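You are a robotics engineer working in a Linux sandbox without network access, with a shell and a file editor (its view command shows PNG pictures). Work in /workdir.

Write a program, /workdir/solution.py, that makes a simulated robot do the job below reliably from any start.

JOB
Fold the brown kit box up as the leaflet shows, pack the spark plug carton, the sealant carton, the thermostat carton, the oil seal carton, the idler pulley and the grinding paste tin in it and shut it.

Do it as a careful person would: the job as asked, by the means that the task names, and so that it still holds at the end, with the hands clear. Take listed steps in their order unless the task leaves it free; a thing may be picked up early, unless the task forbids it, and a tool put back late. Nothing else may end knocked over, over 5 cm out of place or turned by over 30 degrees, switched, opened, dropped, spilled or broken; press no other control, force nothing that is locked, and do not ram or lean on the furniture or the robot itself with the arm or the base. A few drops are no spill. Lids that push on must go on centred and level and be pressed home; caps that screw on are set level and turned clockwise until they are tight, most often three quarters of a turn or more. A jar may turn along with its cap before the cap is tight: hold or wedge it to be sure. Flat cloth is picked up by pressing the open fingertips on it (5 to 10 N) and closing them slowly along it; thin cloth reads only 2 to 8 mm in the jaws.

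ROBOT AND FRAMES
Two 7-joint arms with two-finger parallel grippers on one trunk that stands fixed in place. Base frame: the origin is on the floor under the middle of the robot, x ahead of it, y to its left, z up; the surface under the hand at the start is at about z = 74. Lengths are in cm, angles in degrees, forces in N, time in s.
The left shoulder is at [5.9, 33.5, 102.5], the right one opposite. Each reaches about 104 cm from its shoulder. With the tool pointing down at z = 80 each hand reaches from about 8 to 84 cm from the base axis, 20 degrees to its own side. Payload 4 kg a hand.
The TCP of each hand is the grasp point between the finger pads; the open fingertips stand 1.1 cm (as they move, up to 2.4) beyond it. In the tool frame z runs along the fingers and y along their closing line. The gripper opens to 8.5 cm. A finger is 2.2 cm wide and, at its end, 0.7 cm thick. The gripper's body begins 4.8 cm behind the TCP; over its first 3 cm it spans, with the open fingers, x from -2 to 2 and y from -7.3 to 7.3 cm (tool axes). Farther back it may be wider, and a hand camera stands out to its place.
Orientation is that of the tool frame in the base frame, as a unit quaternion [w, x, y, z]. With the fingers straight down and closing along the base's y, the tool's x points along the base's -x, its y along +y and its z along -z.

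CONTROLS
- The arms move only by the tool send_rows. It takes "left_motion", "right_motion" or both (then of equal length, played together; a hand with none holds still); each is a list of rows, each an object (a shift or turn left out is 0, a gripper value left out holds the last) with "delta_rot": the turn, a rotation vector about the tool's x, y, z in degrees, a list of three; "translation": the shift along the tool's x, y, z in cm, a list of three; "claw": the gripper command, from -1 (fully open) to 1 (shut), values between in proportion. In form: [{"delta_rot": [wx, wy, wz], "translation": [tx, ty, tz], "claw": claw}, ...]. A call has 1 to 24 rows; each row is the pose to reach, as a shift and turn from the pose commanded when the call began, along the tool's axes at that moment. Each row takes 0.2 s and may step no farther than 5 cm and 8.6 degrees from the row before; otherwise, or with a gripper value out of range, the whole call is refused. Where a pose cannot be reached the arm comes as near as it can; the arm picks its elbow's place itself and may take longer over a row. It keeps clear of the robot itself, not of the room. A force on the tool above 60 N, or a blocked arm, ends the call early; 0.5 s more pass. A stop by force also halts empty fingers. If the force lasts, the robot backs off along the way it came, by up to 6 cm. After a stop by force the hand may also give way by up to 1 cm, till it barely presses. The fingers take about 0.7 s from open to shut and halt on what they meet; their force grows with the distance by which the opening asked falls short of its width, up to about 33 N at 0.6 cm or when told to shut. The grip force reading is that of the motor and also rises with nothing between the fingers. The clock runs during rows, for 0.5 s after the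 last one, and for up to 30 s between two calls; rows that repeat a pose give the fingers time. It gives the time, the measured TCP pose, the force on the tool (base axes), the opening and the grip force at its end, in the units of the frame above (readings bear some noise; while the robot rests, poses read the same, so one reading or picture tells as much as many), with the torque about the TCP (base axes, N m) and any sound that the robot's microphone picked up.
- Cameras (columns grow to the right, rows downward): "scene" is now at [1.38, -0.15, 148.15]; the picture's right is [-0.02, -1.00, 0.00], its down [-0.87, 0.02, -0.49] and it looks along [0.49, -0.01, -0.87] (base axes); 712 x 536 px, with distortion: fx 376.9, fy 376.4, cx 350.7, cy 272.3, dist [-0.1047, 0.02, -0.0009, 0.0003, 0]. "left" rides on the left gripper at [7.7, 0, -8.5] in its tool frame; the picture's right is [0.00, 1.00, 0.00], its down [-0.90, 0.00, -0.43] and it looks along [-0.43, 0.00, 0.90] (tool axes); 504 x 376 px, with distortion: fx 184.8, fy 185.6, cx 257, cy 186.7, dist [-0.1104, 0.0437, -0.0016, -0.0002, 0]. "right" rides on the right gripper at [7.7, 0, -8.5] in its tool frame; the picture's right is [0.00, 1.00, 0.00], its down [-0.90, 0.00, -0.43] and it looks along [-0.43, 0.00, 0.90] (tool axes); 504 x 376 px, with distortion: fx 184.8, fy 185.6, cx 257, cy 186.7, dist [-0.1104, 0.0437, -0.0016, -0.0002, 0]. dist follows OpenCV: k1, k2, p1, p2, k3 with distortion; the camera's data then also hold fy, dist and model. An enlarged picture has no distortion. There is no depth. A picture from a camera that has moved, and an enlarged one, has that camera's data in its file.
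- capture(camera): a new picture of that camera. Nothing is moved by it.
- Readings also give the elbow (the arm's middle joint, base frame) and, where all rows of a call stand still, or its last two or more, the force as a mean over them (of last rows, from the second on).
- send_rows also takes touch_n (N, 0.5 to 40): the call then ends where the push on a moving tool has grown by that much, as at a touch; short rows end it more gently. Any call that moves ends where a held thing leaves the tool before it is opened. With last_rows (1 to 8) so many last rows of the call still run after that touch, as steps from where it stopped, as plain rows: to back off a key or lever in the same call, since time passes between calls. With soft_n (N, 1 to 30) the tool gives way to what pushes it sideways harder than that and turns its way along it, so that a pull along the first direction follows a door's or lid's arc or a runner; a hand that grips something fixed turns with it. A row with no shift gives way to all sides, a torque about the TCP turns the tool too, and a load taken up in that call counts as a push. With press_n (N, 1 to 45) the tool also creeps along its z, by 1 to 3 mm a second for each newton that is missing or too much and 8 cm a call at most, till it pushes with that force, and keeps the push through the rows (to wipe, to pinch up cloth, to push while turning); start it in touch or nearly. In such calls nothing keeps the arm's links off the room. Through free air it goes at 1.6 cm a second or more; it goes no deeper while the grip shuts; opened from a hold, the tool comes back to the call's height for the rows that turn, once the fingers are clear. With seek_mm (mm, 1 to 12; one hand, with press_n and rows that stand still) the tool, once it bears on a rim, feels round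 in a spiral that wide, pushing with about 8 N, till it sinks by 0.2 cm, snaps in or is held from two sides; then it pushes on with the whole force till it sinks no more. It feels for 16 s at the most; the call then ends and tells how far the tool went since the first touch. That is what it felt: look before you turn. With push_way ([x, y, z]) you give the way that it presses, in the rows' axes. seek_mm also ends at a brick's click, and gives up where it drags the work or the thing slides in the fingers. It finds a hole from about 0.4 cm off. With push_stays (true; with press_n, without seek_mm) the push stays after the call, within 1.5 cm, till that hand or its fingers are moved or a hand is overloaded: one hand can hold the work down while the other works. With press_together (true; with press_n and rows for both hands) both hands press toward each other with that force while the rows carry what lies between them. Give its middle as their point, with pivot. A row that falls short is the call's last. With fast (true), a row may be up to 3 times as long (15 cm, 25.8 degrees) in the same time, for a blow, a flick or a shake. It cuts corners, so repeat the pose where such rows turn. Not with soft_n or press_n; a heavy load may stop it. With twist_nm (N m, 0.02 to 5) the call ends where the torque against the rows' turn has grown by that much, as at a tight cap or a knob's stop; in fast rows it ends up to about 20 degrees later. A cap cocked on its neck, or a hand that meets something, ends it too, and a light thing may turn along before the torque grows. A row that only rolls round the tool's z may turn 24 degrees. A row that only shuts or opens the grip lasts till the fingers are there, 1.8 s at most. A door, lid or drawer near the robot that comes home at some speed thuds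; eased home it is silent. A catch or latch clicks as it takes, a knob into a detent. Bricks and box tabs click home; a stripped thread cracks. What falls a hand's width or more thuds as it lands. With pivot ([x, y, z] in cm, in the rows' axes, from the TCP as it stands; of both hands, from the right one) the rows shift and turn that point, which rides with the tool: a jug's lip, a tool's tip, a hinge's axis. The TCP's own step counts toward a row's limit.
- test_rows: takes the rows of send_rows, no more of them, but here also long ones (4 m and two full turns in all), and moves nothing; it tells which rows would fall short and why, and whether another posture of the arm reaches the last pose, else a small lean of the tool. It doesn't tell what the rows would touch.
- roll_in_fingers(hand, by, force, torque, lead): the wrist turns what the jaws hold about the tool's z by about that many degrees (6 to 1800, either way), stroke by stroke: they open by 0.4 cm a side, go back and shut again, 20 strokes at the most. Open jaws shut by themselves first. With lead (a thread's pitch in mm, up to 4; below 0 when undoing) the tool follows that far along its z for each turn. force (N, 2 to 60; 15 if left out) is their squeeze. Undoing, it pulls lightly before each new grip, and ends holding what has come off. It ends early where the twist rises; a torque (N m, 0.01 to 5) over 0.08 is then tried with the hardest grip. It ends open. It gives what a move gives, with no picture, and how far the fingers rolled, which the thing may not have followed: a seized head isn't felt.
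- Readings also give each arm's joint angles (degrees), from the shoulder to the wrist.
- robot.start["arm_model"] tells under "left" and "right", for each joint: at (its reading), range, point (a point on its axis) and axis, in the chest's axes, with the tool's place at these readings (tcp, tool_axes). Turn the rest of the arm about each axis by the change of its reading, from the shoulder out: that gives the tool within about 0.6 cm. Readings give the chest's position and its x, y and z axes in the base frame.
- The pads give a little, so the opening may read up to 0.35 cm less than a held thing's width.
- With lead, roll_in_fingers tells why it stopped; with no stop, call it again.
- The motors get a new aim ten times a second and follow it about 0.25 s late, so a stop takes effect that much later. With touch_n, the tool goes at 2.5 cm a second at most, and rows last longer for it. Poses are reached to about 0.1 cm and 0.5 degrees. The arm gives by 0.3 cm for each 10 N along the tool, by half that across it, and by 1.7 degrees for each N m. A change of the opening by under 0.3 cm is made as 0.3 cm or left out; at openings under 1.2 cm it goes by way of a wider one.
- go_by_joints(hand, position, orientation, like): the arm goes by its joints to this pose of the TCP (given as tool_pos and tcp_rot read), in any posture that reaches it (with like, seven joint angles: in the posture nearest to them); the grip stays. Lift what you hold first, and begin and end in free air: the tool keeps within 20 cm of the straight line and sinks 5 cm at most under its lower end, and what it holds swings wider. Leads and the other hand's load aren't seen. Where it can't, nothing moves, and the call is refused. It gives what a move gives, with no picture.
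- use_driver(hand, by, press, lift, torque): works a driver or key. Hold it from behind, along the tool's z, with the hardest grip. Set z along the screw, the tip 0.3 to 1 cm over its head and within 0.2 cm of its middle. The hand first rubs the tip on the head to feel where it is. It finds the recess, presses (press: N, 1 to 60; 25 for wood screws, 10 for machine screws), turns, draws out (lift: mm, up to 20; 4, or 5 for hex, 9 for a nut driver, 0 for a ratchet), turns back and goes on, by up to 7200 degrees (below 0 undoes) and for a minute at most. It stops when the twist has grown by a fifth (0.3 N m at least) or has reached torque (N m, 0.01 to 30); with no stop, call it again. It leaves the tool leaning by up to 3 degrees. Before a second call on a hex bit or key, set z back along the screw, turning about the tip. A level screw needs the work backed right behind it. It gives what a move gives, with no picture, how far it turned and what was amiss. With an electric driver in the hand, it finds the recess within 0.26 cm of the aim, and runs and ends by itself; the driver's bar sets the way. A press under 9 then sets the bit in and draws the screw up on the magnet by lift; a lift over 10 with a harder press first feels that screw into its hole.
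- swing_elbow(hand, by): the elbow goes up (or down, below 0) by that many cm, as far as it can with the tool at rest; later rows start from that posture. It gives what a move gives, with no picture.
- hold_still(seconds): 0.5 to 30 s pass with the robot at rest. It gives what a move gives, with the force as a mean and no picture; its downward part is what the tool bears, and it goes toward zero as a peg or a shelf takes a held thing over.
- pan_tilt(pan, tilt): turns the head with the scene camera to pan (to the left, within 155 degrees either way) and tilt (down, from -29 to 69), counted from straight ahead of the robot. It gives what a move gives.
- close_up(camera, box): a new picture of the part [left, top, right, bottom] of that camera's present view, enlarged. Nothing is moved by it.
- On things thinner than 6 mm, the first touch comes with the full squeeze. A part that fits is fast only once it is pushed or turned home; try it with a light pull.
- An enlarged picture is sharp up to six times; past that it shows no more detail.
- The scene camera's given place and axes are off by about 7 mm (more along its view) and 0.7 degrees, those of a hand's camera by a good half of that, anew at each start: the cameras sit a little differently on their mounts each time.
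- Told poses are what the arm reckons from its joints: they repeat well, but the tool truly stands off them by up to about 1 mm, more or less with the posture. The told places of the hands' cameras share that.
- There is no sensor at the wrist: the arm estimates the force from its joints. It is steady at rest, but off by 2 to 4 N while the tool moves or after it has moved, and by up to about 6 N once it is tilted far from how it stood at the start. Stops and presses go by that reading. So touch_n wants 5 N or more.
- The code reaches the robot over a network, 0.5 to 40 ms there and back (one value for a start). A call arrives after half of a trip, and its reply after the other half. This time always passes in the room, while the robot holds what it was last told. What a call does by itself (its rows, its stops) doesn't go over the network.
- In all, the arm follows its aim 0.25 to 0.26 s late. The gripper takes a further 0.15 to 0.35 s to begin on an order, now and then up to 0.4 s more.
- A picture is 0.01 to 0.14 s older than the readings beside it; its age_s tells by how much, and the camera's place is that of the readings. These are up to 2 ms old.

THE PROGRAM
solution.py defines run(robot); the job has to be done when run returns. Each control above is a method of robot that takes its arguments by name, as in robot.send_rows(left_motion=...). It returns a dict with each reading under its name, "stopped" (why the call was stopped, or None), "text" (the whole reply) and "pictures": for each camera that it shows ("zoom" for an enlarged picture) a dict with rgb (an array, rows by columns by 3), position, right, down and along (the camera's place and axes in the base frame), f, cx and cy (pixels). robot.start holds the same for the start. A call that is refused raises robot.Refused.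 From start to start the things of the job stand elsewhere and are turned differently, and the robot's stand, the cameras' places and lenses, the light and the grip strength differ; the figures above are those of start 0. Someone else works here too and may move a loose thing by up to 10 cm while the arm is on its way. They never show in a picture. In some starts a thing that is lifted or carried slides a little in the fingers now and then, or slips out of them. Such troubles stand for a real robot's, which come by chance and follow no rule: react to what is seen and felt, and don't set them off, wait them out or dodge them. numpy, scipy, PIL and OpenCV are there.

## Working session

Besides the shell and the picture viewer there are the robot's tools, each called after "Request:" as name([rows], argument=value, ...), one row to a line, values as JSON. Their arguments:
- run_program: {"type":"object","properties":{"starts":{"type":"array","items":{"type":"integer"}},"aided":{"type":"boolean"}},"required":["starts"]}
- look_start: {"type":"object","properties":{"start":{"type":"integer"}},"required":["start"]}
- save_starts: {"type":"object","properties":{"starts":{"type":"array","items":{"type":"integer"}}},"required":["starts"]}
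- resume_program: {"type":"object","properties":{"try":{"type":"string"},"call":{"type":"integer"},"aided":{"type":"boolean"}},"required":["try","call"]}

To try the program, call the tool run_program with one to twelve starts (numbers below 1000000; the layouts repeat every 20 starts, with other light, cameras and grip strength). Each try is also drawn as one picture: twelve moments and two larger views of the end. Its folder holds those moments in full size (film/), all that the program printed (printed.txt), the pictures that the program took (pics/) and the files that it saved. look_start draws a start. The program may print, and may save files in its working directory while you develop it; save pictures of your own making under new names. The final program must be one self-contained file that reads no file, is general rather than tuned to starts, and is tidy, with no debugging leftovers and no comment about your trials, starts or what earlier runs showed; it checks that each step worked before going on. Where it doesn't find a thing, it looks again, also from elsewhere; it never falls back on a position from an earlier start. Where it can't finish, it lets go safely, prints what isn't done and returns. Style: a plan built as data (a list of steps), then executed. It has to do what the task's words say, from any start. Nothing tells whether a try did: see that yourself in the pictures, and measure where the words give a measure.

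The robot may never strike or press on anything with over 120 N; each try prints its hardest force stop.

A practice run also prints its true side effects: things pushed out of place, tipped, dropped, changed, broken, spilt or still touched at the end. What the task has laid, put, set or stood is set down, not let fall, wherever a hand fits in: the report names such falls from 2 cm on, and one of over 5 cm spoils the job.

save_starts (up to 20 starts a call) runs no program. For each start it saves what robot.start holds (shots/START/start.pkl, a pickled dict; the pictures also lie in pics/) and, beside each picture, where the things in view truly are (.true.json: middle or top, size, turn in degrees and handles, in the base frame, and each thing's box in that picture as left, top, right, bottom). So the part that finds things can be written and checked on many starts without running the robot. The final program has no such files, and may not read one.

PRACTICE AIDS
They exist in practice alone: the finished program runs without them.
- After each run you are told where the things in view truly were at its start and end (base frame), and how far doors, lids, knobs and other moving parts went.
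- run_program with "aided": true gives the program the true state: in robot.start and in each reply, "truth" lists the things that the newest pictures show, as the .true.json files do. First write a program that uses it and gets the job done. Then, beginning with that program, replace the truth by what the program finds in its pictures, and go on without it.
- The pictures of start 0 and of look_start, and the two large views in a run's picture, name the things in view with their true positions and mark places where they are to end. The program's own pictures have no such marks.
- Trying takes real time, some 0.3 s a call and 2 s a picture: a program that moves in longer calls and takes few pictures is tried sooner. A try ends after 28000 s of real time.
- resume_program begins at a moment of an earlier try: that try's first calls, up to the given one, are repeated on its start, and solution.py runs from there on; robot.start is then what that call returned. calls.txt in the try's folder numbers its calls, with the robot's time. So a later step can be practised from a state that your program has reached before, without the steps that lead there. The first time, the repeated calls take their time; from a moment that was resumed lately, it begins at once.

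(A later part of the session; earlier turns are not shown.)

```bash
cd /workdir; cat src/c_arms.py src/e_ready.py
```

```text
# ---------------------------------------------------------------- the arms

SHOULDERS = {hand: vec(5.9, 33.5 * SIDE[hand], 102.5) for hand in HANDS}
SHUT, WIDE = 0.0, 8.5
WRIST = 31.0


def tip_reach(width):
    """How far the fingertips stand beyond the TCP at this opening."""
    return np.sqrt(5.7 ** 2 - (3.7 - (WIDE - width) / 2) ** 2) - 3.235


class Pose(namedtuple('Pose', 'tcp axes width')):
    """A hand's TCP, its tool axes and its opening."""

    def tip(self):
        return self.tcp + self.axes[:, 2] * tip_reach(self.width)

    def wrist(self):
        return self.tcp - self.axes[:, 2] * WRIST

    def shifted(self, by):
        return self._replace(tcp=self.tcp + by)

    def opened(self, width):
        return self._replace(width=width)

    def turned(self, axis, angle):
        return tip_at(self.tip(), turn(axis, angle) @ self.axes, self.width)

    def placed(self, frame):
        return Pose(frame.world(self.tcp), frame.axes() @ self.axes, self.width)

    def body(self):
        return self.tcp + hand_points(round(self.width * 2) / 2) @ self.axes.T


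def tip_at(tip, axes, width=SHUT):
    return Pose(np.asarray(tip, float) - axes[:, 2] * tip_reach(width), axes, width)


class Block(namedtuple('Block', 'origin axes low high')):
    """Something that the hands keep clear of."""

    def gap(self, points):
        local = (points - self.origin) @ self.axes
        beyond = np.maximum(np.subtract(self.low, local), local - self.high)
        return np.min(np.linalg.norm(np.maximum(beyond, 0), axis=-1) + np.minimum(beyond.max(-1), 0))


@lru_cache(maxsize=None)
def hand_pieces(width):
    """Points that fill a gripper, its camera and its wrist, piece by piece, in the tool frame."""
    def piece(*spans):
        steps = [np.linspace(a, b, max(2, int(abs(b - a) / 1.2) + 1)) for a, b in spans]
        return np.stack(np.meshgrid(*steps), -1).reshape(-1, 3)

    def column(radius, start, end):
        return np.array([(radius * cos(a), radius * sin(a), z)
                         for a in range(0, 360, 20) for z in np.arange(start, end, -1.2)])

    tip, share = tip_reach(width), width / WIDE
    pieces = [piece((-5.8, 0), (-2.2, 2.2), (-11.6, -7.8)), piece((2, 9.5), (-1.8, 1.8), (-10.3, -6.7)),
              piece((0, 7.5), (-4.7, 4.7), (-17.1, -13.6)), column(3.75, -8.6, -13.6), column(4.6, -13.6, -35.6),
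              piece((-1.95, 1.95), (-6.1 - 1.2 * share, 6.1 + 1.2 * share), (-8.1, -6.1)),
              piece((-1.95, 1.95), (-4.5 - 2.5 * share, 4.5 + 2.5 * share), (-5.1, -4.4))]
    for s in (-1, 1):
        pieces += [piece((-1.1, 1.1), (s * width / 2, s * (width / 2 + 1.25)), (tip - 3.8, tip)),
                   piece((-1.35, 1.35), (s * width / 2, s * (2.9 + 3.3 * share)), (-3.6, -2.4))]
    return pieces


@lru_cache(maxsize=None)
def hand_points(width):
    return np.concatenate(hand_pieces(width))


def in_reach(hand, pose, margin=0.5):
    return 26 + margin < np.linalg.norm(pose.wrist() - SHOULDERS[hand]) < 71.5 - margin


def swing(hand, bearing):
    """How far a hand's camera has to swing from the arm's own side to this bearing."""
    return abs(wrapped(bearing - 90 * SIDE[hand]))


def attitude(hand, axes):
    """A hand's lean as a level rotation vector, and its camera's bearing from the arm's own side."""
    axis = np.cross(-Z, axes[:, 2])
    lean = axis * np.arccos(np.clip(-axes[2, 2], -1, 1)) / max(np.linalg.norm(axis), 1e-9)
    bearing = heading(Rotation.from_rotvec(-lean).apply(axes[:, 0]))
    return np.r_[np.degrees(lean[:2]), wrapped(bearing - 90 * SIDE[hand])]


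def between(hand, start, end, count):
    """Even steps from one pose to another; the camera swings by way of the arm's own side."""
    first, last = attitude(hand, start.axes), attitude(hand, end.axes)
    poses = []
    for share in np.arange(1, count + 1) / count:
        lean_x, lean_y, bearing = first + (last - first) * share
        axes = turn(Z, bearing) @ upright(Y * SIDE[hand])
        axes = Rotation.from_rotvec(np.radians([lean_x, lean_y, 0])).as_matrix() @ axes
        poses.append(Pose(start.tcp + (end.tcp - start.tcp) * share, axes, end.width))
    return poses


class Arms:
    """The robot's controls, with paths given as lists of poses."""

    def __init__(self, robot):
        self.robot, self.now = robot, robot.start
        self.aims = {hand: self.measured(hand) for hand in HANDS}
        self.leaflet = None
        self.clicks = 0

    def call(self, control, **arguments):
        try:
            reply = getattr(self.robot, control)(**arguments)
        except self.robot.Refused as refusal:
            raise Trouble(f'{control} was refused: {refusal}') from refusal
        if 'left_tool_pos' in reply:
            self.now = reply
        self.clicks += sum(line.count('click') for line in re.findall(r'heard:.*', reply['text']))
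        return reply

    def measured(self, hand):
        w, x, y, z = self.now[hand + '_tcp_rot']
        width = float(np.clip(self.now[hand + '_width'], SHUT, WIDE))
        return Pose(vec(*self.now[hand + '_tool_pos']), Rotation.from_quat([x, y, z, w]).as_matrix(), width)

    def force(self, hand):
        return vec(*self.now[hand + '_ft_force'])

    def settle(self, *hands):
        """Count further moves of these hands from where they truly stand."""
        for hand in hands:
            self.aims[hand] = self.measured(hand).opened(self.aims[hand].width)

    def eased(self, hand, pose):
        """The pose, leant about its fingertips no more than the reach and the leaflet ask for."""
        for lean in sorted(range(-40, 41), key=abs):
            trial = pose.turned(Y, lean) if lean else pose
            if in_reach(hand, trial, 0) and (self.leaflet is None or self.leaflet.gap(trial.body()) > 0.6):
                return trial
        raise Trouble(f'the {hand} hand cannot get to {pose.tip().round(1)}')

    def spread(self, paths, step, angle):
        """Rows for paths that are played together; a shorter path waits at its end."""
        rows, last = {hand: [] for hand in paths}, dict(self.aims)
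        for i in range(max(map(len, paths.values()))):
            keys = {hand: path[min(i, len(path) - 1)] for hand, path in paths.items()}
            count = 1
            for hand, key in keys.items():
                change = attitude(hand, key.axes) - attitude(hand, last[hand].axes)
                count = max(count, np.linalg.norm(key.tcp - last[hand].tcp) / step,
                            (np.hypot(*change[:2]) + abs(change[2])) / angle)
            for hand, key in keys.items():
                rows[hand] += between(hand, last[hand], key, int(np.ceil(count - 1e-6)))
            last.update(keys)
        return rows

    def keep_apart(self, rows):
        def gap(left, right):
            if np.linalg.norm(left.tcp - right.tcp) > 45:
                return np.inf
            return cKDTree(left.body()).query(right.body(), distance_upper_bound=3)[0].min()

        least = min(0.9, gap(*(self.aims[hand] for hand in HANDS)) - 0.1)
        for poses in zip(*(rows.get(hand) or repeat(self.aims[hand]) for hand in HANDS)):
            if gap(*poses) < least:
                raise Trouble('the hands would meet')

    def move(self, paths, step=4.5, carrying=False, **options):
        rows = {hand: [self.eased(hand, pose) for pose in poses]
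                for hand, poses in self.spread(paths, step, 8.0).items()}
        rows = self.spread(rows, 4.95, 8.55)
        self.keep_apart(rows)
        total = len(next(iter(rows.values())))
        for batch in np.array_split(np.arange(total), -(-total // 24)):
            before = dict(self.aims)
            stop = self.send({hand: [poses[i] for i in batch] for hand, poses in rows.items()}, options)
            if stop and (carrying or 'held thing' not in stop):
                raise Trouble(stop)
            if stop:
                done = batch[0] + min(int(re.search(r'row (\d+)', stop).group(1)), len(batch)) - 1
                rest = {hand: rows[hand][done:] if hand in rows else [before[hand]] for hand in HANDS}
                return self.move(rest, 4.95, **options)

    def lower(self, hand, pose, slack, **options):
        """Come down gently to a pose; a touch may end the way no more than slack before it."""
        try:
            self.move({hand: [pose]}, step=1.0, touch_n=12, **options)
        except Trouble as trouble:
            if 'held thing' in str(trouble) or np.linalg.norm(self.measured(hand).tcp - pose.tcp) > slack:
                raise

    def send(self, rows, options):
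        """One call of rows. Gives why it was stopped, if it was."""
        motions = {}
        for hand, poses in rows.items():
            tcp, axes, _ = self.aims[hand]
            motions[hand + '_motion'] = [
                {'translation': ((pose.tcp - tcp) @ axes).tolist(),
                 'delta_rot': np.degrees(Rotation.from_matrix(axes.T @ pose.axes).as_rotvec()).tolist(),
                 'claw': float(np.clip(1 - 2 * pose.width / WIDE, -1, 1))} for pose in poses]
        reply = self.call('send_rows', **motions, **options)
        self.aims.update({hand: poses[-1] for hand, poses in rows.items()})
        stop = reply['stopped'] or ('a pose was out of reach' if re.search('short|reach', reply['text']) else None)
        if stop:
            self.settle(*HANDS)
        return stop

# ---------------------------------------------------------------- getting ready

POSTURE = [-48, 50, -115, 106, -136, -98, 19]
# Where fingers come down beside the blank, in the box frame.
FINGER_ROOM = [(0, -22.5), (0, 36.2)] + [(s * x, y) for s in (-1, 1)
                                         for x, y in ((17.8, 23), (19, 0), (19, 10.5), (19, -10.5))]
BLANK = cKDTree(np.concatenate([along_outline(panel.outline, 0.7)[0] for panel in PANELS.values()]))


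def turn_wrists(work):
    """Bring each arm that is not in it into the posture in which the hand can turn and lean freely."""
    def wrong(hand):
        return arms.now[hand + '_joint angles'][5] > 0

    arms = work.arms
    for hand in filter(wrong, HANDS):
        high = arms.aims[hand].shifted(Z * (104 - arms.aims[hand].tcp[2]))
        arms.move({hand: [high, Pose(vec(36, 28 * SIDE[hand], 104), high.axes, SHUT)]})
    for hand, (ahead, out) in product(HANDS, ((36, 28), (42, 31), (39, 24), (46, 28))):
        if wrong(hand):
            x, y, z, w = Rotation.from_matrix(upright(own_side(hand))).as_quat().tolist()
            with suppress(Trouble):
                arms.call('go_by_joints', hand=hand, position=[ahead, out * SIDE[hand], 104],
                          orientation=[w, x, y, z], like=POSTURE)
            arms.settle(hand)
    if any(map(wrong, HANDS)):
        raise Trouble('a wrist has not turned over')


def find_blank(work):
    """Find the flat blank, and use it to learn how the three cameras truly sit."""
    work.arms.call('pan_tilt', pan=-5, tilt=54)
    work.arms.move({hand: [parked(hand)] for hand in HANDS})
    overview = work.view('scene')
    work.box = search_box(overview, Place(54, -10, 0), {}, 26, 54)
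    views = [overview, work.close_view()]
    for camera, tips in ((own_side, {'left': (0, 25, 17), 'right': (0, -11, 17)}),
                         (lambda hand: -X, {'left': (-9, 19, 9), 'right': (-9, -12, 9)})):
        work.travel({hand: tip_at(work.box.world(tips[hand]), upright(camera(hand))) for hand in HANDS})
        views += [work.view(hand) for hand in HANDS]
    box, mounts, agreement = calibrate(views, work.box)
    if agreement < 0.35:
        raise Trouble('the cameras do not agree about the blank')
    work.box, work.mounts = box, mounts


def find_surroundings(work):
    """Find the table's edge and the leaflet."""
    view = work.survey()
    work.edge = find_table_edge(view, work.box)[1]
    work.leaflet = find_leaflet(view, work.box)[1]
    slope = work.leaflet.axes() @ turn(Y, 27)
    work.arms.leaflet = Block(work.leaflet.world(0 * Z), slope, (0, -21.5, 0), (6, 21.5, 31))


def find_things(work):
    """See where the box and the six parts lie now."""
    view = work.survey()
    work.look()
    for name in PARTS:
        locate(work, name, view)


def edge_risk(work, place, point):
    """A panel is lifted from the table or from clear beyond its edge, but not from right at the edge."""
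    overhang = -work.edge.local(place.world((*point, 0)))[0]
    return max(0, min(overhang + 3.2, 1.8 - overhang))


def leaflet_risk(work, place, points):
    x, y, _ = work.leaflet.local(place.world(np.c_[points, np.zeros(len(points))])).T
    gap = np.hypot(np.minimum(x, 0), np.maximum(np.abs(y) - 21, 0)) - np.maximum(x, 0) * (np.abs(y) < 21)
    return 0.3 * max(0, 3.5 - gap.min()) + 4 * max(0, 1.3 - gap.min())


def wall_risk(work, place, side):
    if side < 0:
        return 3 * edge_risk(work, place, (-16, 0))
    return leaflet_risk(work, place, [(19.5, 0)]) + 0.3 * max(0, place.x - 55)


def glide(start, end):
    """The places that the blank passes on its way."""
    count = int(start.away(end) / 1.5 + abs(end.yaw - start.yaw) / 3) + 1
    return [Place(*p) for p in np.linspace(start, end, count + 1)]


def room_left(work, station, points):
    """How far these points on the table are from the blank's way and from the fingers' room."""
    flat = [place.local(points)[..., :2] for place in glide(work.box, station)]
    fingers = np.minimum(cKDTree(FINGER_ROOM).query(flat[-1])[0],
                         np.linalg.norm(flat[0] - (19 * work.first_side, 0), axis=-1))
    return np.minimum(BLANK.query(flat)[0].min(0) - 1.0, fingers - 2.6)


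def in_the_way(work, station, slack=0.0):
    return [name for name, place in work.parts.items()
            if room_left(work, station, place.world(footprint(name, 1.6))).min() < -slack]


def choose_station(work):
    """Choose the wall that is raised first, and the place to which the blank is then moved by it."""
    def risk(place):
        floor = work.edge.local(place.world([(-10.65, -8, 0), (-10.65, 8, 0), (-11.4, 23, 0)]))[:, 0].min()
        return (3 * edge_risk(work, place, (-14.7, 23)) + 4 * max(0, 1.2 - floor)
                + (wall_risk(work, place, -1) if work.first_side > 0 else 0)
                + leaflet_risk(work, place, [(19.5, y) for y in range(-12, 13, 3)] + [(18.2, 23)])
                + 0.5 * max(0, place.x - 55) + 0.3 * max(0, 44 - place.x)
                + 0.008 * (place.y + 9) ** 2 + 0.006 * place.yaw ** 2 + 0.01 * place.away(work.box))

    work.first_side = min((-1, 1), key=lambda side: wall_risk(work, work.box, side) + 0.2 * side)
    places = [Place(*p) for p in product(np.arange(39, 58, 0.5), range(-17, -1), range(-9, 10, 3))]
    least = np.inf
    for cost, place in sorted((risk(place), place) for place in places):
        if cost >= least:
            break
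        cost += 0.6 * len(in_the_way(work, place))
        if cost < least:
            least, work.station = cost, place


def free_table(work, name):
    """Points of the table, and which of them are bare and out of the way once this part is lifted."""
    tones, points = work.overview.plan(Place(52, -5, 0), 0, 36, 66, 1.0)
    bare = neutral(tones) & (np.abs(warmth(tones)) < 0.13) & (tones[..., 1] > -0.6)
    bare &= work.overview.shows(work.overview.pixels(points))
    bare |= cKDTree(work.parts[name].world(footprint(name))).query(points)[0] < 3
    bare &= work.edge.local(points)[..., 0] > 0
    bare = cv2.erode(bare.astype(np.uint8), np.ones((3, 3)), borderValue=0) > 0
    return points, bare & (room_left(work, work.station, points) > 0.8)


def free_spot(work, name, hand, grip):
    """The nearest free place for a part at which the hand has room to set it down."""
    place, outline, blocks = work.parts[name], footprint(name, 1.0), work.blocks(name)
    points, free = free_table(work, name)
    taken = cKDTree(points[~free])
    yaws = [yaw for yaw in place.yaw + np.arange(-90, 91, 15) if swing(hand, yaw + grip.bearing) <= 100]
    spots = [Place(x, y, yaw) for yaw in yaws for x, y, _ in points[free][
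        taken.query(points[free][:, None] + outline @ turn(Z, yaw).T)[0].min(1) > 0.75]]
    spots.sort(key=lambda spot: spot.away(place) + 0.08 * abs(spot.yaw - place.yaw))
    for room, spot in product((3.2, 1.5), spots):
        rim, pose = spot.world(outline), grip_pose(work, name, grip, spot, 2.6)
        if (in_reach(hand, pose) and blocks[0].gap(rim) > 3 + room
                and all(block.gap(rim + Z) > room and block.gap(pose.body()) > 1 for block in blocks)):
            return spot
    raise Trouble(f'there is no free spot for the {name}')


def clear_the_way(work, slack=0.0):
    """Set aside the parts that lie where the blank or the fingers have to go."""
    for name in in_the_way(work, work.station, slack):
        hand = nearer_hand(work, name)
        grip = sight(work, name, hand)
        level = grip._replace(side=0)
        spot = free_spot(work, name, hand, level)
        take(work, name, hand, grip)
        carry(work, name, hand, level, spot)
        sight(work, name, hand, level)
        work.stand_aside(hand)
    if in_the_way(work, work.station, slack):
        raise Trouble('a part is still in the way')
```

```bash
cd /workdir; cat src/b_eyes.py
```

```text
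# ---------------------------------------------------------------- pictures

GLARE = np.log(255 + 6)


class View:
    """A picture with its camera. The mount's error is a turn and a shift in the camera's axes."""

    def __init__(self, picture, camera, mount, table=None):
        self.picture, self.camera, self.mount = picture, camera, mount
        self.tones = np.log(np.asarray(picture['rgb'], np.float32) + 6)
        self.axes = np.array([picture['right'], picture['down'], picture['along']], float).T
        self.size = vec(*self.tones.shape[1::-1])
        self.hidden = np.zeros(self.tones.shape[:2], np.uint8)
        self.table = table_tone(self) if table is None else table

    @cached_property
    def card(self):
        """About 1 where the picture shows brown card, about 0 elsewhere."""
        tones = cv2.GaussianBlur(self.tones, (0, 0), 0.7)
        clipped = tones[..., 0] > GLARE - 0.04
        tones -= self.table
        warm = np.where(clipped, np.maximum(warmth(tones), 1.75 * (tones[..., 1] - tones[..., 2])), warmth(tones))
        brown = (warm < 0.95) & (np.abs(greenness(tones) - 0.02) < 0.14)
        return (np.clip(warm / 0.35, -0.2, 1.4) * brown).astype(np.float32)

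    def paint(self, mask, points):
        """Fill in, on a mask, the convex body that these points span."""
        points = points[(points - self.eye()) @ self.axes[:, 2] > 1]
        if len(points) > 2:
            pixels = np.clip(self.pixels(points), -3000, 3000).round().astype(np.int32)
            cv2.fillConvexPoly(mask, cv2.convexHull(pixels), 1)

    def eye(self):
        return np.asarray(self.picture['position']) + self.axes @ self.mount[3:]

    def pixels(self, points, mount=None):
        c, mount = self.picture, self.mount if mount is None else mount
        p = (points - np.asarray(c['position'])) @ self.axes - mount[3:]
        p = p @ Rotation.from_rotvec(np.radians(mount[:3])).as_matrix()
        depth = np.maximum(p[..., 2], 1e-3)
        x, y = np.clip(p[..., 0] / depth, -3, 3), np.clip(p[..., 1] / depth, -3, 3)
        if c.get('dist') is not None:
            k1, k2, p1, p2, k3 = c['dist']
            r = x * x + y * y
            gain = 1 + r * (k1 + r * (k2 + r * k3))
            x, y = (x * gain + 2 * p1 * x * y + p2 * (r + 2 * x * x),
                    y * gain + p1 * (r + 2 * y * y) + 2 * p2 * x * y)
        return np.stack([c['f'] * x + c['cx'], c.get('fy', c['f']) * y + c['cy']], -1) - 0.5

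    def scale(self, points):
        """Pixels to a cm at these points."""
        return self.picture['f'] / np.linalg.norm(points - self.eye(), axis=-1)

    def shows(self, pixels):
        return np.all((pixels > 2) & (pixels < self.size - 3), -1)

    def read(self, pixels, image=None):
        image, pixels = self.tones if image is None else image, pixels.astype(np.float32)
        return cv2.remap(image, pixels[..., 0], pixels[..., 1], cv2.INTER_LINEAR, borderMode=cv2.BORDER_REPLICATE)

    def plan(self, place, height, half_x, half_y, step):
        """A level plane seen from above, in tones against the table's: rows run along x, columns along y."""
        points = place.world(level_grid(height, half_x, half_y, step))
        return self.read(self.pixels(points)) - self.table, points


def level_grid(height, half_x, half_y, step):
    xs, ys = (np.arange(-round(h / step), round(h / step) + 1) * step for h in (half_x, half_y))
    return np.stack(np.broadcast_arrays(xs[:, None], ys[None], height), -1)


def warmth(tones):
    return tones[..., 0] - tones[..., 2]


def greenness(tones):
    return tones[..., 1] - (tones[..., 0] + tones[..., 2]) / 2


def neutral(tones):
    """Grey, white or card: lit, and neither green nor purple."""
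    return (np.abs(greenness(tones)) < 0.09) & (tones[..., 1] > -0.8)


def table_tone(view):
    """The bare table's tones in a picture that shows much of it."""
    tones = view.read(view.pixels(Place(55, -5, 0).world(level_grid(0, 28, 45, 0.5))))
    tones = tones[(tones[..., 1] > np.percentile(tones[..., 1], 70) - 0.7) & (np.abs(greenness(tones)) < 0.2)]
    cool = np.abs(warmth(tones) - np.percentile(warmth(tones), 25)) < 0.07
    return np.median(tones[cool], 0)


Rim = namedtuple('Rim', 'points normals names')


def silhouette(view, place, angles, step=0.6):
    """Points of the box's outline in this view (box frame), with outward normals (pixels)."""
    mask = view.hidden.copy()
    points, normals, names = [], [], []
    for name, panel in PANELS.items():
        flat, out = along_outline(panel.outline, step)
        faces = np.array([folded(name, flat, angles, z) for z in (0, CARD)])
        seen = view.pixels(place.world(faces))
        corners = np.array([folded(name, panel.outline, angles, z) for z in (0, CARD)])
        view.paint(mask, place.world(np.concatenate([*faces, *corners])))
        beside = [view.pixels(place.world(folded(name, flat + 0.1 * way, angles, 0))) - seen[0]
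                  for way in (out[:, ::-1] * [1, -1], out)]
        normal = unit(beside[0][:, ::-1] * [1, -1])
        normal *= np.sign(np.sum(normal * beside[1], 1) + 1e-9)[:, None]
        outer = np.argmax(np.sum(seen * normal, -1), 0)
        points.append(faces[outer, np.arange(len(flat))])
        normals.append(normal)
        names += [name] * len(flat)
    points, normals, names = np.concatenate(points), np.concatenate(normals), np.array(names)
    world = place.world(points)
    pixels, scale = view.pixels(world), view.scale(world)[:, None]
    probes = np.array([pixels + normals * np.maximum(d * scale, 2) for d in (0.2, 0.45, 0.8)])
    keep = ~view.read(probes, mask).any(0) & view.shows(probes).all(0) & (view.read(pixels[None], view.hidden)[0] == 0)
    return Rim(points[keep], normals[keep], names[keep])


def find_rim(view, place, rim, reach):
    """Where card ends within reach of each outline point: the points found, and their pixels."""
    world = place.world(rim.points)
    pixels, limit = view.pixels(world), reach * view.scale(world)[:, None] + 1
    offsets = np.arange(-2 * int(limit.max()) - 10, 2 * int(limit.max()) + 11) / 2
    lines = pixels[:, None] + rim.normals[:, None] * offsets[:, None]
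    across = rim.normals[:, None, ::-1] * [1, -1]
    profile = np.mean([view.read(lines + across * d, view.card) for d in range(-2, 3)], 0)
    windows = np.lib.stride_tricks.sliding_window_view(profile, 21, 1)
    fall = windows[..., :10].mean(-1) - windows[..., 11:].mean(-1)
    off = np.abs(offsets[10:-10]) / limit
    best = np.argmax(np.where(off <= 1, fall - 0.2 * off, -1), 1)
    window = windows[np.arange(len(best)), best]
    inner, outer = window[:, :4].mean(1), window[:, -4:].mean(1)
    good = (inner > 0.7) & (outer < 0.3)
    share = (window[:, 4:-4].mean(1) - outer) / np.maximum(inner - outer, 0.1)
    found = pixels + rim.normals * (offsets[best + 10] + 6.5 * (share - 0.5) + 0.35)[:, None]
    return Rim(*(part[good] for part in rim)), found[good]


def rim_errors(view, place, rim, found, mount=None):
    world = place.world(rim.points)
    return np.sum((view.pixels(world, mount) - found) * rim.normals, 1) / view.scale(world)


def search_box(view, guess, angles, span, turn_span):
    """The place round a guess where the box's outline best parts card from no card."""
    rim = silhouette(view, guess, angles, 1.2)
    world = guess.world(rim.points)
    soft = cv2.GaussianBlur(view.card, (0, 0), 0.5 * float(view.scale(world).mean()))
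    out = rim.normals * view.scale(world)[:, None]
    moves = level_grid(0, span, span, 1.0).reshape(-1, 1, 3)
    best = (-np.inf, guess)
    for change in np.arange(-turn_span, turn_span + 0.1, 3.0):
        pixels = view.pixels(guess._replace(yaw=guess.yaw + change).world(rim.points) + moves)
        scores = np.mean(view.read(pixels - out, soft) - view.read(pixels + out, soft), 1)
        dx, dy, _ = moves[np.argmax(scores), 0]
        best = max(best, (scores.max(), Place(guess.x + dx, guess.y + dy, guess.yaw + change)))
    return best[1]


def fit_box(view, place, angles, loose=(), reaches=(1.6, 0.7, 0.35)):
    """Fit the box's outline to a view. Gives the place and the share of the outline that agrees."""
    for reach in reaches:
        rim = silhouette(view, place, angles)
        firm = ~np.isin(rim.names, list(loose))
        if firm.sum() < 15:
            return place, 0.0
        seen, found = find_rim(view, place, Rim(*(part[firm] for part in rim)), reach)
        if len(found) < 15:
            return place, 0.0
        start = vec(*place)
        fit = least_squares(
            lambda p: np.r_[rim_errors(view, Place(*p), seen, found), (p - start) * [0.05, 0.05, 0.02]],
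            start, loss='cauchy', f_scale=reach / 4)
        place = Place(*fit.x)
    return place, np.sum(np.abs(fit.fun[:-3]) < 0.2) / firm.sum()


def hinge_angle(views, place, before, after, name):
    """The angle at which the edges of a panel, and of those that hang on it, best match the views'.

    The other hinges are as after the fold once this one is half way there, else as before it. Seen
    edge on, a panel tells little, so angles near the expected one have a small head start.
    """
    def outline(panel, angle):
        angles = {**(after if angle > after[name] / 2 else before), name: angle}
        return place.world(folded(panel, along_outline(PANELS[panel].outline, 0.4)[0], angles))

    moving = [name]
    for other, panel in PANELS.items():
        moving += [other] * (panel.parent in moving)
    trials = np.arange(-70, 181, 1.5)
    edges = np.array([np.concatenate([outline(panel, angle) for panel in moving]) for angle in trials])
    scores = 0.06 * np.exp(-((trials - after[name]) / 20) ** 2)
    for view in views:
        fixed = view.hidden.copy()
        for other in set(PANELS) - set(moving):
            cv2.polylines(fixed, [view.pixels(outline(other, 0)).round().astype(np.int32)], True, 1, 5)
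        layers = cv2.GaussianBlur(np.dstack([view.tones.mean(-1), 0.4 * view.card]), (0, 0), 0.8)
        slope = np.sqrt(sum(np.sum(g * g, -1) for g in np.gradient(layers, axis=(0, 1))))
        evidence = cv2.GaussianBlur(np.clip(cv2.dilate(slope, np.ones((3, 3))) / 0.06, 0, 1), (0, 0), 1.2)
        evidence[fixed > 0] = 0.5
        pixels = view.pixels(edges)
        scores += np.where(view.shows(pixels), view.read(pixels, evidence), 0.5).mean(1) / len(views)
    return float(trials[np.argmax(scores)])


def calibrate(views, place):
    """Place of the flat blank and mount errors of the cameras that best explain all the views.

    Also gives the share of the outline that agrees in the worst view.
    """
    cameras = sorted({view.camera for view in views})
    spread = np.concatenate([[0.7] * 6 if camera == 'scene' else [0.4] * 6 for camera in cameras])
    places = [fit_box(view, place, {}, reaches=(2.5, 1.2, 0.6))[0] for view in views]
    state = np.r_[place, np.zeros(len(spread))]
    for reach in (0.7, 0.35, 0.25):
        rims = [find_rim(v, p, silhouette(v, p, {}), reach) for v, p in zip(views, places)]

        def errors(p):
            mounts = dict(zip(cameras, p[3:].reshape(-1, 6)))
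            return np.concatenate([rim_errors(v, Place(*p[:3]), *rim, mounts[v.camera])
                                   for v, rim in zip(views, rims)] + [0.15 * p[3:] / spread])

        state = least_squares(errors, state, loss='soft_l1', f_scale=reach / 3).x
        places = [Place(*state[:3])] * len(views)
        mounts = dict(zip(cameras, state[3:].reshape(-1, 6)))
        for view in views:
            view.mount = mounts[view.camera]
    agreement = [np.sum(np.abs(rim_errors(v, places[0], *rim)) < 0.15) / len(silhouette(v, places[0], {}).points)
                 for v, rim in zip(views, rims)]
    return places[0], mounts, min(agreement)


def contrasts(tones, step, by_hue):
    """How hue and brightness differ from those round about. Hue finds a part, brightness shapes it."""
    grey = tones.mean(-1, keepdims=True)
    hue = tones - grey
    if not by_hue:
        hue /= np.maximum(np.linalg.norm(hue, axis=-1, keepdims=True) / 0.5, 1)
    tones = (hue + (0.3 if by_hue else 0.6) * grey).astype(np.float32)
    return tones - cv2.GaussianBlur(tones, (0, 0), 1.8 / step)


def part_looks(part, yaw, skew, step, ground):
    """How a part should look with its foot askew of its top: its tones, their zone, its lines."""
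    def outside(x, y):
        if part.band is None:
            return np.hypot(x, y) - part.width / 2
        return np.maximum(np.abs(x) - part.length / 2, np.abs(y) - part.width / 2)

    count = round((np.hypot(part.length, part.width) / 2 + 3) / step)
    u, v = np.mgrid[-count:count + 1, -count:count + 1] * step
    x, y = u * cos(yaw) + v * sin(yaw), v * cos(yaw) - u * sin(yaw)
    dx, dy, _ = skew @ turn(Z, yaw)
    top, body = outside(x, y), np.min([outside(x - k * dx, y - k * dy) for k in (0, 0.33, 0.67, 1)], 0)
    if part.band is None:
        zones = [(np.hypot(x, y) - radius, colour) for radius, colour in part.marks.items()]
        lines = [top] + [zone for zone, _ in zones] * (len(zones) > 1)
    else:
        zones = [(np.maximum(np.abs(x) - 0.43 * part.length, np.abs(y - 0.13 * part.width) - half), colour)
                 for half, colour in part.marks.items()]
        zones.append((np.maximum(top, y + 0.22 * part.width), part.band))
        lines = [top] + [zones[-1][0]] * (len(zones) > 1)
    look = np.full((*x.shape, 3), np.log(ground) - 0.15)
    for distance, colour in [(body, np.multiply(0.55, part.colour)), (top, part.colour)] + zones:
        look += np.clip(0.5 - distance / max(step, 0.2), 0, 1)[..., None] * (np.log(colour) - look)
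    return look, (body < 0.6).astype(np.float32), np.exp(-(np.min(np.abs(lines), 0) / 0.1) ** 2).astype(np.float32)


def find_part(view, part, near, span, floor, allowed):
    """The best match for a part's top within span of a place: how alike it is, and its place."""
    def matches(centre, yaws, half, step, measure, count=1):
        size = half + np.hypot(part.length, part.width) / 2 + 3.5
        tones, points = view.plan(centre._replace(yaw=0), floor + part.height, size, size, step)
        inside = (np.hypot(points[..., 0] - centre.x, points[..., 1] - centre.y) <= half) & allowed(points)
        inside &= view.shows(view.pixels(points))
        if half > 5:
            inside &= cv2.blur(neutral(tones).astype(np.float32), (round(13 / step),) * 2) > 0.45
        score, yaws = measure(tones, step), yaws if part.band else [0]
        sight_line = view.eye() - centre.world(Z * (floor + part.height))
        skew = sight_line * part.height / (sight_line[2] + part.height)
        scores = np.array([score(*part_looks(part, yaw, skew, step, BROWN if floor else 1)) for yaw in yaws])
        best, turns = (np.pad(a, (len(inside) - len(a)) // 2) for a in (scores.max(0), scores.argmax(0)))
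        for _ in range(count):
            spot = np.unravel_index(np.argmax(best * inside), best.shape)
            yield (float(best[spot]), Place(*points[spot][:2], yaws[turns[spot]])) if inside[spot] else (0.0, centre)
            inside &= np.linalg.norm(points - points[spot], axis=-1) > 4

    def likeness(tones, step, by_hue=True):
        seen = contrasts(tones, step, by_hue)
        energy = np.sum(seen * seen, -1)

        def score(look, zone, _):
            look = contrasts(np.minimum(look, GLARE - view.table), step, by_hue) * zone[..., None]
            due = np.sum(look * look)
            found = np.maximum(cv2.matchTemplate(energy, zone, cv2.TM_CCORR), 0.2 * due)
            return cv2.matchTemplate(seen, look, cv2.TM_CCORR) / np.sqrt(found * due)
        return score

    def edges(tones, _):
        def slopes(image, least):
            slope = np.array(np.gradient(cv2.GaussianBlur(image, (0, 0), 1.2), axis=(0, 1)), np.float32)
            size = np.sqrt(np.sum(slope * slope, (0, -1), keepdims=True))
            return slope / (size + least)

        seen = slopes(tones, 0.02)
        return lambda look, _, lines: sum(cv2.matchTemplate(a, b * lines[..., None], cv2.TM_CCORR)
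                                          for a, b in zip(seen, slopes(look, 1e-3))) / lines.sum()

    def refined(place):
        _, place = next(matches(place, np.arange(0, 360, 12), 3, 0.25, likeness))
        yaws = place.yaw + np.add.outer(range(0, 360, 90), (-8, -4, 0, 4, 8)).ravel()
        _, place = next(matches(place, yaws, 2.2, 0.15, partial(likeness, by_hue=False)))
        alike, place = next(matches(place, place.yaw + np.arange(-4, 5, 2), 0.4, 0.12, likeness))
        outlined, place = next(matches(place, place.yaw + np.arange(-4, 4.1, 1), 0.5, 0.06, edges))
        return (alike + outlined) / 2, place

    guesses = matches(near, np.arange(0, 360, 15), span, 0.4, likeness, 4) if span > 5 else [(0, near)]
    return max(refined(guess) for _, guess in guesses)


def find_patches(view, part, near, span, on_card):
    """Patches of a part's colours round a place, however it lies: the place and the size of each."""
    def tinted(colour):
        seen, own = (np.stack([warmth(t), 2 * greenness(t)], -1) for t in (tones, np.log(colour)))
        return np.linalg.norm(seen - own, axis=-1) < 0.55 * np.linalg.norm(own)

    step = 0.2
    tones, points = view.plan(near._replace(yaw=0), 3, span, span, step)
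    mask = tinted(part.colour)
    if part.band is None:
        grey = np.abs(warmth(tones)) < 0.2
        mask = grey & ((tones[..., 1] > np.median(tones[grey, 1]) + 0.25) | on_card(points))
        mask |= tinted(next(iter(part.marks.values())))
    pixels = view.pixels(points)
    mask = (mask & view.shows(pixels) & (view.read(pixels, view.hidden) == 0)).astype(np.uint8)
    for operation, size in ((cv2.MORPH_CLOSE, 7), (cv2.MORPH_OPEN, 5 if part.band else 9)):
        mask = cv2.morphologyEx(mask, operation, cv2.getStructuringElement(cv2.MORPH_ELLIPSE, (size, size)))
    for contour in cv2.findContours(mask, cv2.RETR_EXTERNAL, cv2.CHAIN_APPROX_NONE)[0]:
        rim = points[contour[:, 0, 1], contour[:, 0, 0], :2].astype(np.float32)
        centre, size, yaw = cv2.minAreaRect(rim)
        if 0.6 * part.length < max(size) < 1.7 * part.length and 0.7 * part.height < min(size) < 1.6 * part.width + 1:
            yield Place(*centre, yaw + 90 * (size[0] < size[1])), sorted(size)


def strongest_line(view, centre, half_x, half_y, slants, length, measure):
    """The line of this length, about square to x, along which the measure is greatest."""
    best = (-np.inf, centre)
    for slant in slants:
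        tones, points = view.plan(centre._replace(yaw=slant), 0, half_x, half_y, 0.2)
        votes = cv2.blur(measure(tones).astype(np.float32), (round(length / 0.2), 1), borderType=cv2.BORDER_CONSTANT)
        at = np.unravel_index(np.argmax(votes), votes.shape)
        best = max(best, (float(votes[at]), Place(*points[at][:2], slant)))
    return best


def find_table_edge(view, box):
    """The table's near edge: a frame on it with x pointing onto the table."""
    def measure(tones):
        inner, outer, floor = (np.roll(tones, n, 0) for n in (-1, 1, 14))
        top = (np.abs(warmth(inner)) < 0.12) & (inner[..., 1] > -0.4)
        return np.clip(inner[..., 1] - outer[..., 1], 0, 0.7) * top * (floor[..., 1] < -0.4)
    return strongest_line(view, Place(box.x - 20, box.y, 0), 22, 60, np.arange(-6, 6.1, 0.5), 120, measure)


def find_leaflet(view, box):
    """The foot of the leaflet: a frame at its middle with x pointing behind it."""
    def measure(tones):
        light = cv2.blur(tones[..., 2], (1, 3))
        before, behind = np.roll(tones, 3, 0), np.roll(light, -3, 0)
        bare = np.abs(warmth(before)) < 0.15
        rise = np.clip(behind - np.roll(light, 2, 0), 0, 0.35)
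        return rise * bare * (behind > 0.03) * (np.roll(light, 12, 0) < behind - 0.1)
    return strongest_line(view, Place(box.x + 28, box.y, 0), 16, 50, np.arange(-30, 30.1, 1.5), 42, measure)
```

```bash
cd /workdir; cat dev/mk.py dev/wrap.py dev/log.sh dev/tum.sh dev/show.py dev/ed.py; ls runs | tail -30
```

```text
# usage: mk.py [final] ['dict(...)' options] [state.pkl] [extra.py]
import sys,glob,base64,pickle,py_compile
src=''.join(open(f).read() for f in sorted(glob.glob('/workdir/src/*.py')))
if 'final' not in sys.argv:
    opt='{}'; st=None; extra=''
    for a in sys.argv[1:]:
        if a.endswith('.pkl'): b=open(a,'rb').read(); st=base64.b64encode(b).decode(); print('resume at call',pickle.loads(b)[1])
        elif a.endswith('.py'): extra+=open(a).read()
        else: opt=f'dict({a})'
    src+=f'\nOPT={opt}\nSTATE={st!r}\n'+open('/workdir/dev/wrap.py').read()+extra
open('/workdir/solution.py','w').write(src); py_compile.compile('/workdir/solution.py',doraise=True)

# ======================= development wrapper
import pickle, builtins, base64, time as _time
np.set_printoptions(precision=2, suppress=True, linewidth=220)
_log=open('log.txt','w'); _jl=open('joints.txt','w'); _st={'n':0,'truth':{},'k':0,'step':''}
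def log(*a): _log.write(' '.join(str(np.round(x,2)) if isinstance(x,(float,np.floating)) else str(x) for x in a)+'\n'); _log.flush()
def print(*a): builtins.print(*a); log('!!',*a)
TN={'near wall':'left side','far wall':'right side','near wing':'left lid wing','far wing':'right lid wing','flap':'lid flap'}
def tname(n): return 'brown kit box '+TN.get(n,n.replace('near','left').replace('far','right'))
def tangles(): return {n:_st['truth'][tname(n)]['now'] for n in PANELS if tname(n) in _st['truth']}
def short(): return ' '.join(f"{''.join(w[0] for w in n.split()) if ' ' in n and 'wing' not in n else n.replace('near ','n').replace('far ','f') if 'wing' in n else n}={v:.0f}" if n!='front wall' else f'FW={v:.0f}' for n,v in tangles().items() if abs(v)>1.5 and n in _st['seen'])
def tbox():
    b=_st['truth'].get('brown kit box')
    if not b: return None
    ys=[]
    for n in('near wall','far wall','front wall','back wall'):
        t=_st['truth'].get(tname(n))
        if t and n in _st['seen']: ys.append(b['yaw']+wrapped(heading(t['axis'])-b['yaw'],90))
    return Place(*b['centre'][:2],float(np.mean(ys+[b['yaw']])))
_call=Arms.call
def _c(self,control,**k):
    r=_call(self,control,**k); _st['n']+=1
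    if r.get('truth'):
        _st['truth'].update({t['name']:t for t in r['truth']}); names={t['name'] for t in r['truth']}; _st['seen']={n for n in PANELS if tname(n) in names}; _st['names']=names
    h=re.findall(r'heard:.*',r['text'])
    if control=='send_rows' and (OPT.get('verbose') and any(v in _st['step'] for v in OPT['verbose']) or r['stopped'] or h):
        w=_st['work']; B=w.box or Place(0,0,0)
        log('   ',_st['n'],f"{r['clock']:.0f}s",short() if _st['truth'] else '',*[f"|{x[0]} tip{B.local(self.measured(x).tip()).round(1)} F{(self.force(x)@B.axes()).round()} w{self.measured(x).width:.2f}" for x in HANDS if x+'_motion' in k],*h,(r['stopped'] or '')[:90])
    if control=='send_rows' and r.get('truth'):
        for name,x,_ in [_st['work'].held]*bool(_st['work'].held):
            t=[t for t in r['truth'] if t['name']==name]; P=self.measured(x)
            if t and x+'_motion' in k: log('      held',_st['n'],((t[0]['centre']-P.tip())@P.axes).round(1),'yaw',round(wrapped(t[0]['yaw']-heading(P.axes[:,0]),90)),'tilt',t[0]['tilt'],f'w{P.width:.2f}',self.force(x).round())
    if control in('send_rows','go_by_joints'):
        _jl.write(f"{_st['n']} {_st['step'][-16:]} "+' | '.join(f"{np.round(r[x+'_joint angles']).astype(int)} tip{self.measured(x).tip().round().astype(int)} att{attitude(x,self.measured(x).axes).round().astype(int)}" if x+'_motion' in k or k.get('hand')==x else '' for x in HANDS)+'\n'); _jl.flush()
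    if control=='send_rows' and re.search('short|reach',r['text']): log('    TEXT',[l for l in r['text'].split('\n') if re.search('short|reach',l)],self.now['left_joint angles'],self.now['right_joint angles'])
    if control=='send_rows':
        for x in HANDS:
            q=np.abs(r[x+'_joint angles']); m=(vec(175,126,175,145,175,117,175)-q); _st['jm']=min(_st.get('jm',(99,'')),(round(m.min()),f'{x[0]}{m.argmin()+1}'))
            _st['fm']=max(_st.get('fm',0),np.linalg.norm(r[x+'_ft_force']))
    return r
Arms.call=_c
_view=Work.view
def _v(self,camera,around=None):
    v=_view(self,camera,around); _st['k']+=1; v.k=_st['k']
    if OPT.get('save',1):
        pic={k:x for k,x in v.picture.items() if k!='rgb'}
        pickle.dump(dict(pic=pic,png=cv2.imencode('.png',np.asarray(v.picture['rgb']))[1],hidden=cv2.imencode('.png',v.hidden)[1],camera=camera,mount=v.mount,step=_st['step'],box=self.box and tuple(self.box),angles=dict(self.angles),loose=set(self.loose),
          parts={k:tuple(p) for k,p in self.parts.items()},tables=self.tables,tbox=_st['truth'] and tbox() and tuple(tbox()),tangles=tangles(),truth={k:t for k,t in _st['truth'].items() if k in _st.get('names',())},edge=self.edge and tuple(self.edge),leaflet=self.leaflet and tuple(self.leaflet),n=_st['n']),open(f'view{v.k:03}.pkl','wb'))
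    return v
Work.view=_v
_fit=fit_box
def fit_box(*a,**k):
    r=_fit(*a,**k); _st['agree']=r[1]; return r
def moved():
    for n in PARTS:
        t=_st['truth'].get(n)
        if t:
            old=_st.setdefault('pp',{}).get(n); _st['pp'][n]=t['centre']
            if old and n not in _st['step'] and not in_box(_st['work'],Place(*t['centre'][:2],0)) and np.linalg.norm(np.subtract(old,t['centre']))>0.7: log('    MOVED',n,old,t['centre'])
_look=Work.look
def _l(self):
    before=self.box; v=_look(self); t=_st['truth'] and tbox()
    log('    look',v.k,f"agree {_st['agree']:.2f} moved",vec(*self.box)-before,*(['err',vec(*self.box)-t] if t else []))
    if OPT.get('true_box'): self.box=t
    moved()
    return v
Work.look=_l
_hinge=hinge_angle
def hinge_angle(views,place,before,after,name):
    m=_hinge(views,place,before,after,name); t=tangles().get(name)
    log('    hinge',_st['k']-1,name,'true',t,'seen',m,'|',short() if t is not None else '')
    return t if OPT.get('true_hinges') else m
_spot=spot_part
def spot_part(work,view,name,near,span,*a):
    t=_st['truth'].get(name); ok=None
    if not OPT.get('true_parts'): ok=_spot(work,view,name,near,span,*a)
    else:
        if t: work.parts[name]=Place(*t['centre'][:2],t['yaw'])
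        ok=bool(t)
    p=work.parts.get(name); B=work.box
    log('    part',view.k,name[:7],ok,f"score {_st.get('score',0):.2f}",*(['at',(B.local(p.world(0*Z))[:2] if in_box(work,p) else vec(p.x,p.y)).round(1)] if p else []),*(['err',vec(p.x-t['centre'][0],p.y-t['centre'][1],wrapped(p.yaw-t['yaw'],90) if PARTS[name].band else 0).round(1),f"z{t['centre'][2]-74:.1f} tilt",t['tilt']] if t and p else []))
    return ok
_fp=find_part
def find_part(*a,**k):
    r=_fp(*a,**k); _st['score']=r[0] if a[1].marks else max(r[0],_st['score']); return r
_sp=spot_patch
def spot_patch(work,view,name,span):
    r=_sp(work,view,name,span); t=_st['truth'].get(name); p=work.parts[name]
    log('    patch',view.k,name[:7],r and np.round(r,1),'at',work.box.local(p.world(0*Z))[:2].round(1),*(['err',vec(p.x-t['centre'][0],p.y-t['centre'][1]).round(1),f"z{t['centre'][2]-74:.1f} tilt",t['tilt']] if t else [])); return r
_take=take
def take(work,name,hand,grip,*a):
    if a: log('    grip',np.round(grip,1))
    return _take(work,name,hand,grip,*a)
_send=Arms.send
def _s(self,rows,options):
    w=_st['work']
    for name,hand,_ in [w.held]*bool(w.held):
        ys=OPT.get('slip',{}).get(name[:3])
        if ys and hand in rows and len(rows[hand])>5 and not options:
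            y=[w.box.local(p.tip())[1] for p in rows[hand]]; k=int(np.argmin(np.abs(np.array(y)-ys[0])))
            if abs(y[k]-ys[0])<3:
                log('    INJECT',name,w.box.local(rows[hand][k].tip())); ys.pop(0)
                rows={hand:[p.opened(PARTS[name].width+1.2) if k<=i<k+3 else p for i,p in enumerate((rows[hand][:k+2]+rows[hand][k+1:k+2]*3)[:24])]}
                _send(self,rows,options); return 'the held thing left the tool (injected)'
    return _send(self,rows,options)
Arms.send=_s
def _pack_state(w):
    d={k:v for k,v in w.__dict__.items() if k not in('arms','overview','parts','held','vacant')}
    d={k:(('Place',tuple(v)) if isinstance(v,Place) else v) for k,v in d.items()}
    o=w.overview
    return dict(d=d,parts={k:tuple(p) for k,p in w.parts.items()},aims={h:tuple(p) for h,p in w.arms.aims.items()},leaflet=w.arms.leaflet and tuple(w.arms.leaflet),truth=_st['truth'],
       overview=o and (dict(o.picture,rgb=None),cv2.imencode('.jpg',np.asarray(o.picture['rgb']))[1],o.mount))
def run(robot):
    work=Work(robot); _st['work']=work; first=0; _st['seen']=set(PANELS)
    if robot.start.get('truth'): _st['truth'].update({t['name']:t for t in robot.start['truth']})
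    if STATE:
        first,n,s=pickle.loads(base64.b64decode(STATE)); _st['n']=n
        for k,v in s['d'].items(): setattr(work,k,Place(*v[1]) if isinstance(v,tuple) and v[:1]==('Place',) else v)
        work.parts={k:Place(*p) for k,p in s['parts'].items()}; work.arms.aims={h:Pose(*p) for h,p in s['aims'].items()}; work.arms.leaflet=s['leaflet'] and Block(*s['leaflet'])
        if s['overview']: work.overview=View(dict(s['overview'][0],rgb=cv2.imdecode(s['overview'][1],1)),'scene',s['overview'][2])
        if robot.start.get('truth'): _st['truth']={**s['truth'],**_st['truth']}
    for number,step in enumerate(PLAN):
        if number<first or number in OPT.get('skip',()): continue
        if number>OPT.get('last',99): break
        pickle.dump((number,_st['n'],_pack_state(work)),open(f'state{number:02}.pkl','wb')); _st['step']=step.name; _st.pop('jm',0); _st.pop('fm',0)
        log(f"#{number} {step.name} call {_st['n']} t={work.arms.now['clock']:.0f}")
        ok=attempt(work,step)
        if step.skill is find_blank and work.box: log('    mounts',*[v.round(2) for v in work.mounts.values()],*(['err',vec(*work.box)-tbox()] if _st['truth'] else []))
        if step.skill is choose_station: log('    box',vec(*work.box),'edge',vec(*work.edge),'leaflet',vec(*work.leaflet),'station',vec(*work.station),work.first_side)
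        if _st.get('jm',(99,))[0]<8 or _st.get('fm',0)>40: log('    joint margin',_st.get('jm'),'force',_st.get('fm'))
        if not ok:
            print('Not done:', step.name); return
    log('END',work.arms.now['clock'],short() if _st['truth'] else '')
    if 'extra' in globals(): extra(work)
# log.sh n [pattern]: condensed logs of the last n runs
for d in $(ls -d /workdir/runs/* | tail -${1:-1}); do echo $d; python3 /workdir/dev/cond.py $d "$2"; done
d=$(ls -d /workdir/runs/* | tail -1); echo $d
grep -v "look \|held [0-9]\|hinge" $d/log.txt | grep -v "part .* True .*tilt 0$" | sed 's/FW=.*|\([lr]\) tip/\1 tip/' | cut -c1-140
# show.py run_dir out.png k1 k2 ... : montage of saved views
import sys,pickle,cv2,numpy as np
d=sys.argv[1]; ims=[]
for k in sys.argv[3:]:
    dd=d
    if ':' in k: dd,k=k.split(':'); dd='runs/'+dd
    v=pickle.load(open(f'{dd}/view{int(k):03}.pkl','rb'))
    im=cv2.imdecode(v['png'],1)[...,::-1].copy()
    s=min(660/im.shape[1],500/im.shape[0]); im=cv2.resize(im,None,fx=s,fy=s,interpolation=cv2.INTER_AREA)
    c=np.zeros((500,660,3),np.uint8); c[:im.shape[0],:im.shape[1]]=im[:500,:660]
    cv2.putText(c,f"{k} {v['camera']} {v['step']}",(5,15),0,0.5,(0,255,255),1); ims.append(c)
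n=3 if len(ims)>4 else 2
while len(ims)%n: ims.append(np.zeros_like(ims[0]))
cv2.imwrite(sys.argv[2],np.vstack([np.hstack(ims[i:i+n]) for i in range(0,len(ims),n)]))
def edit(path,*pairs):
    path='/workdir/'+path; s=open(path).read()
    for x,y in pairs:
        if isinstance(x,tuple):
            a=s.index(x[0]); b=s.index(x[1],a) if x[1] else len(s); s=s[:a]+y+s[b:]
        else:
            assert s.count(x)==1,(s.count(x),x); s=s.replace(x,y)
    open(path,'w').write(s)
067_start140
067_start141
067_start142
067_start143
067_start144
067_start145
067_start146
067_start147
067_start148
067_start149
067_start150
067_start151
073_start145
074_start148
075_start152
075_start153
075_start155
075_start156
075_start157
075_start158
075_start160
075_start161
075_start162
075_start163
075_start165
075_start167
076_start158
077_start163
078_start163
079_start163
```

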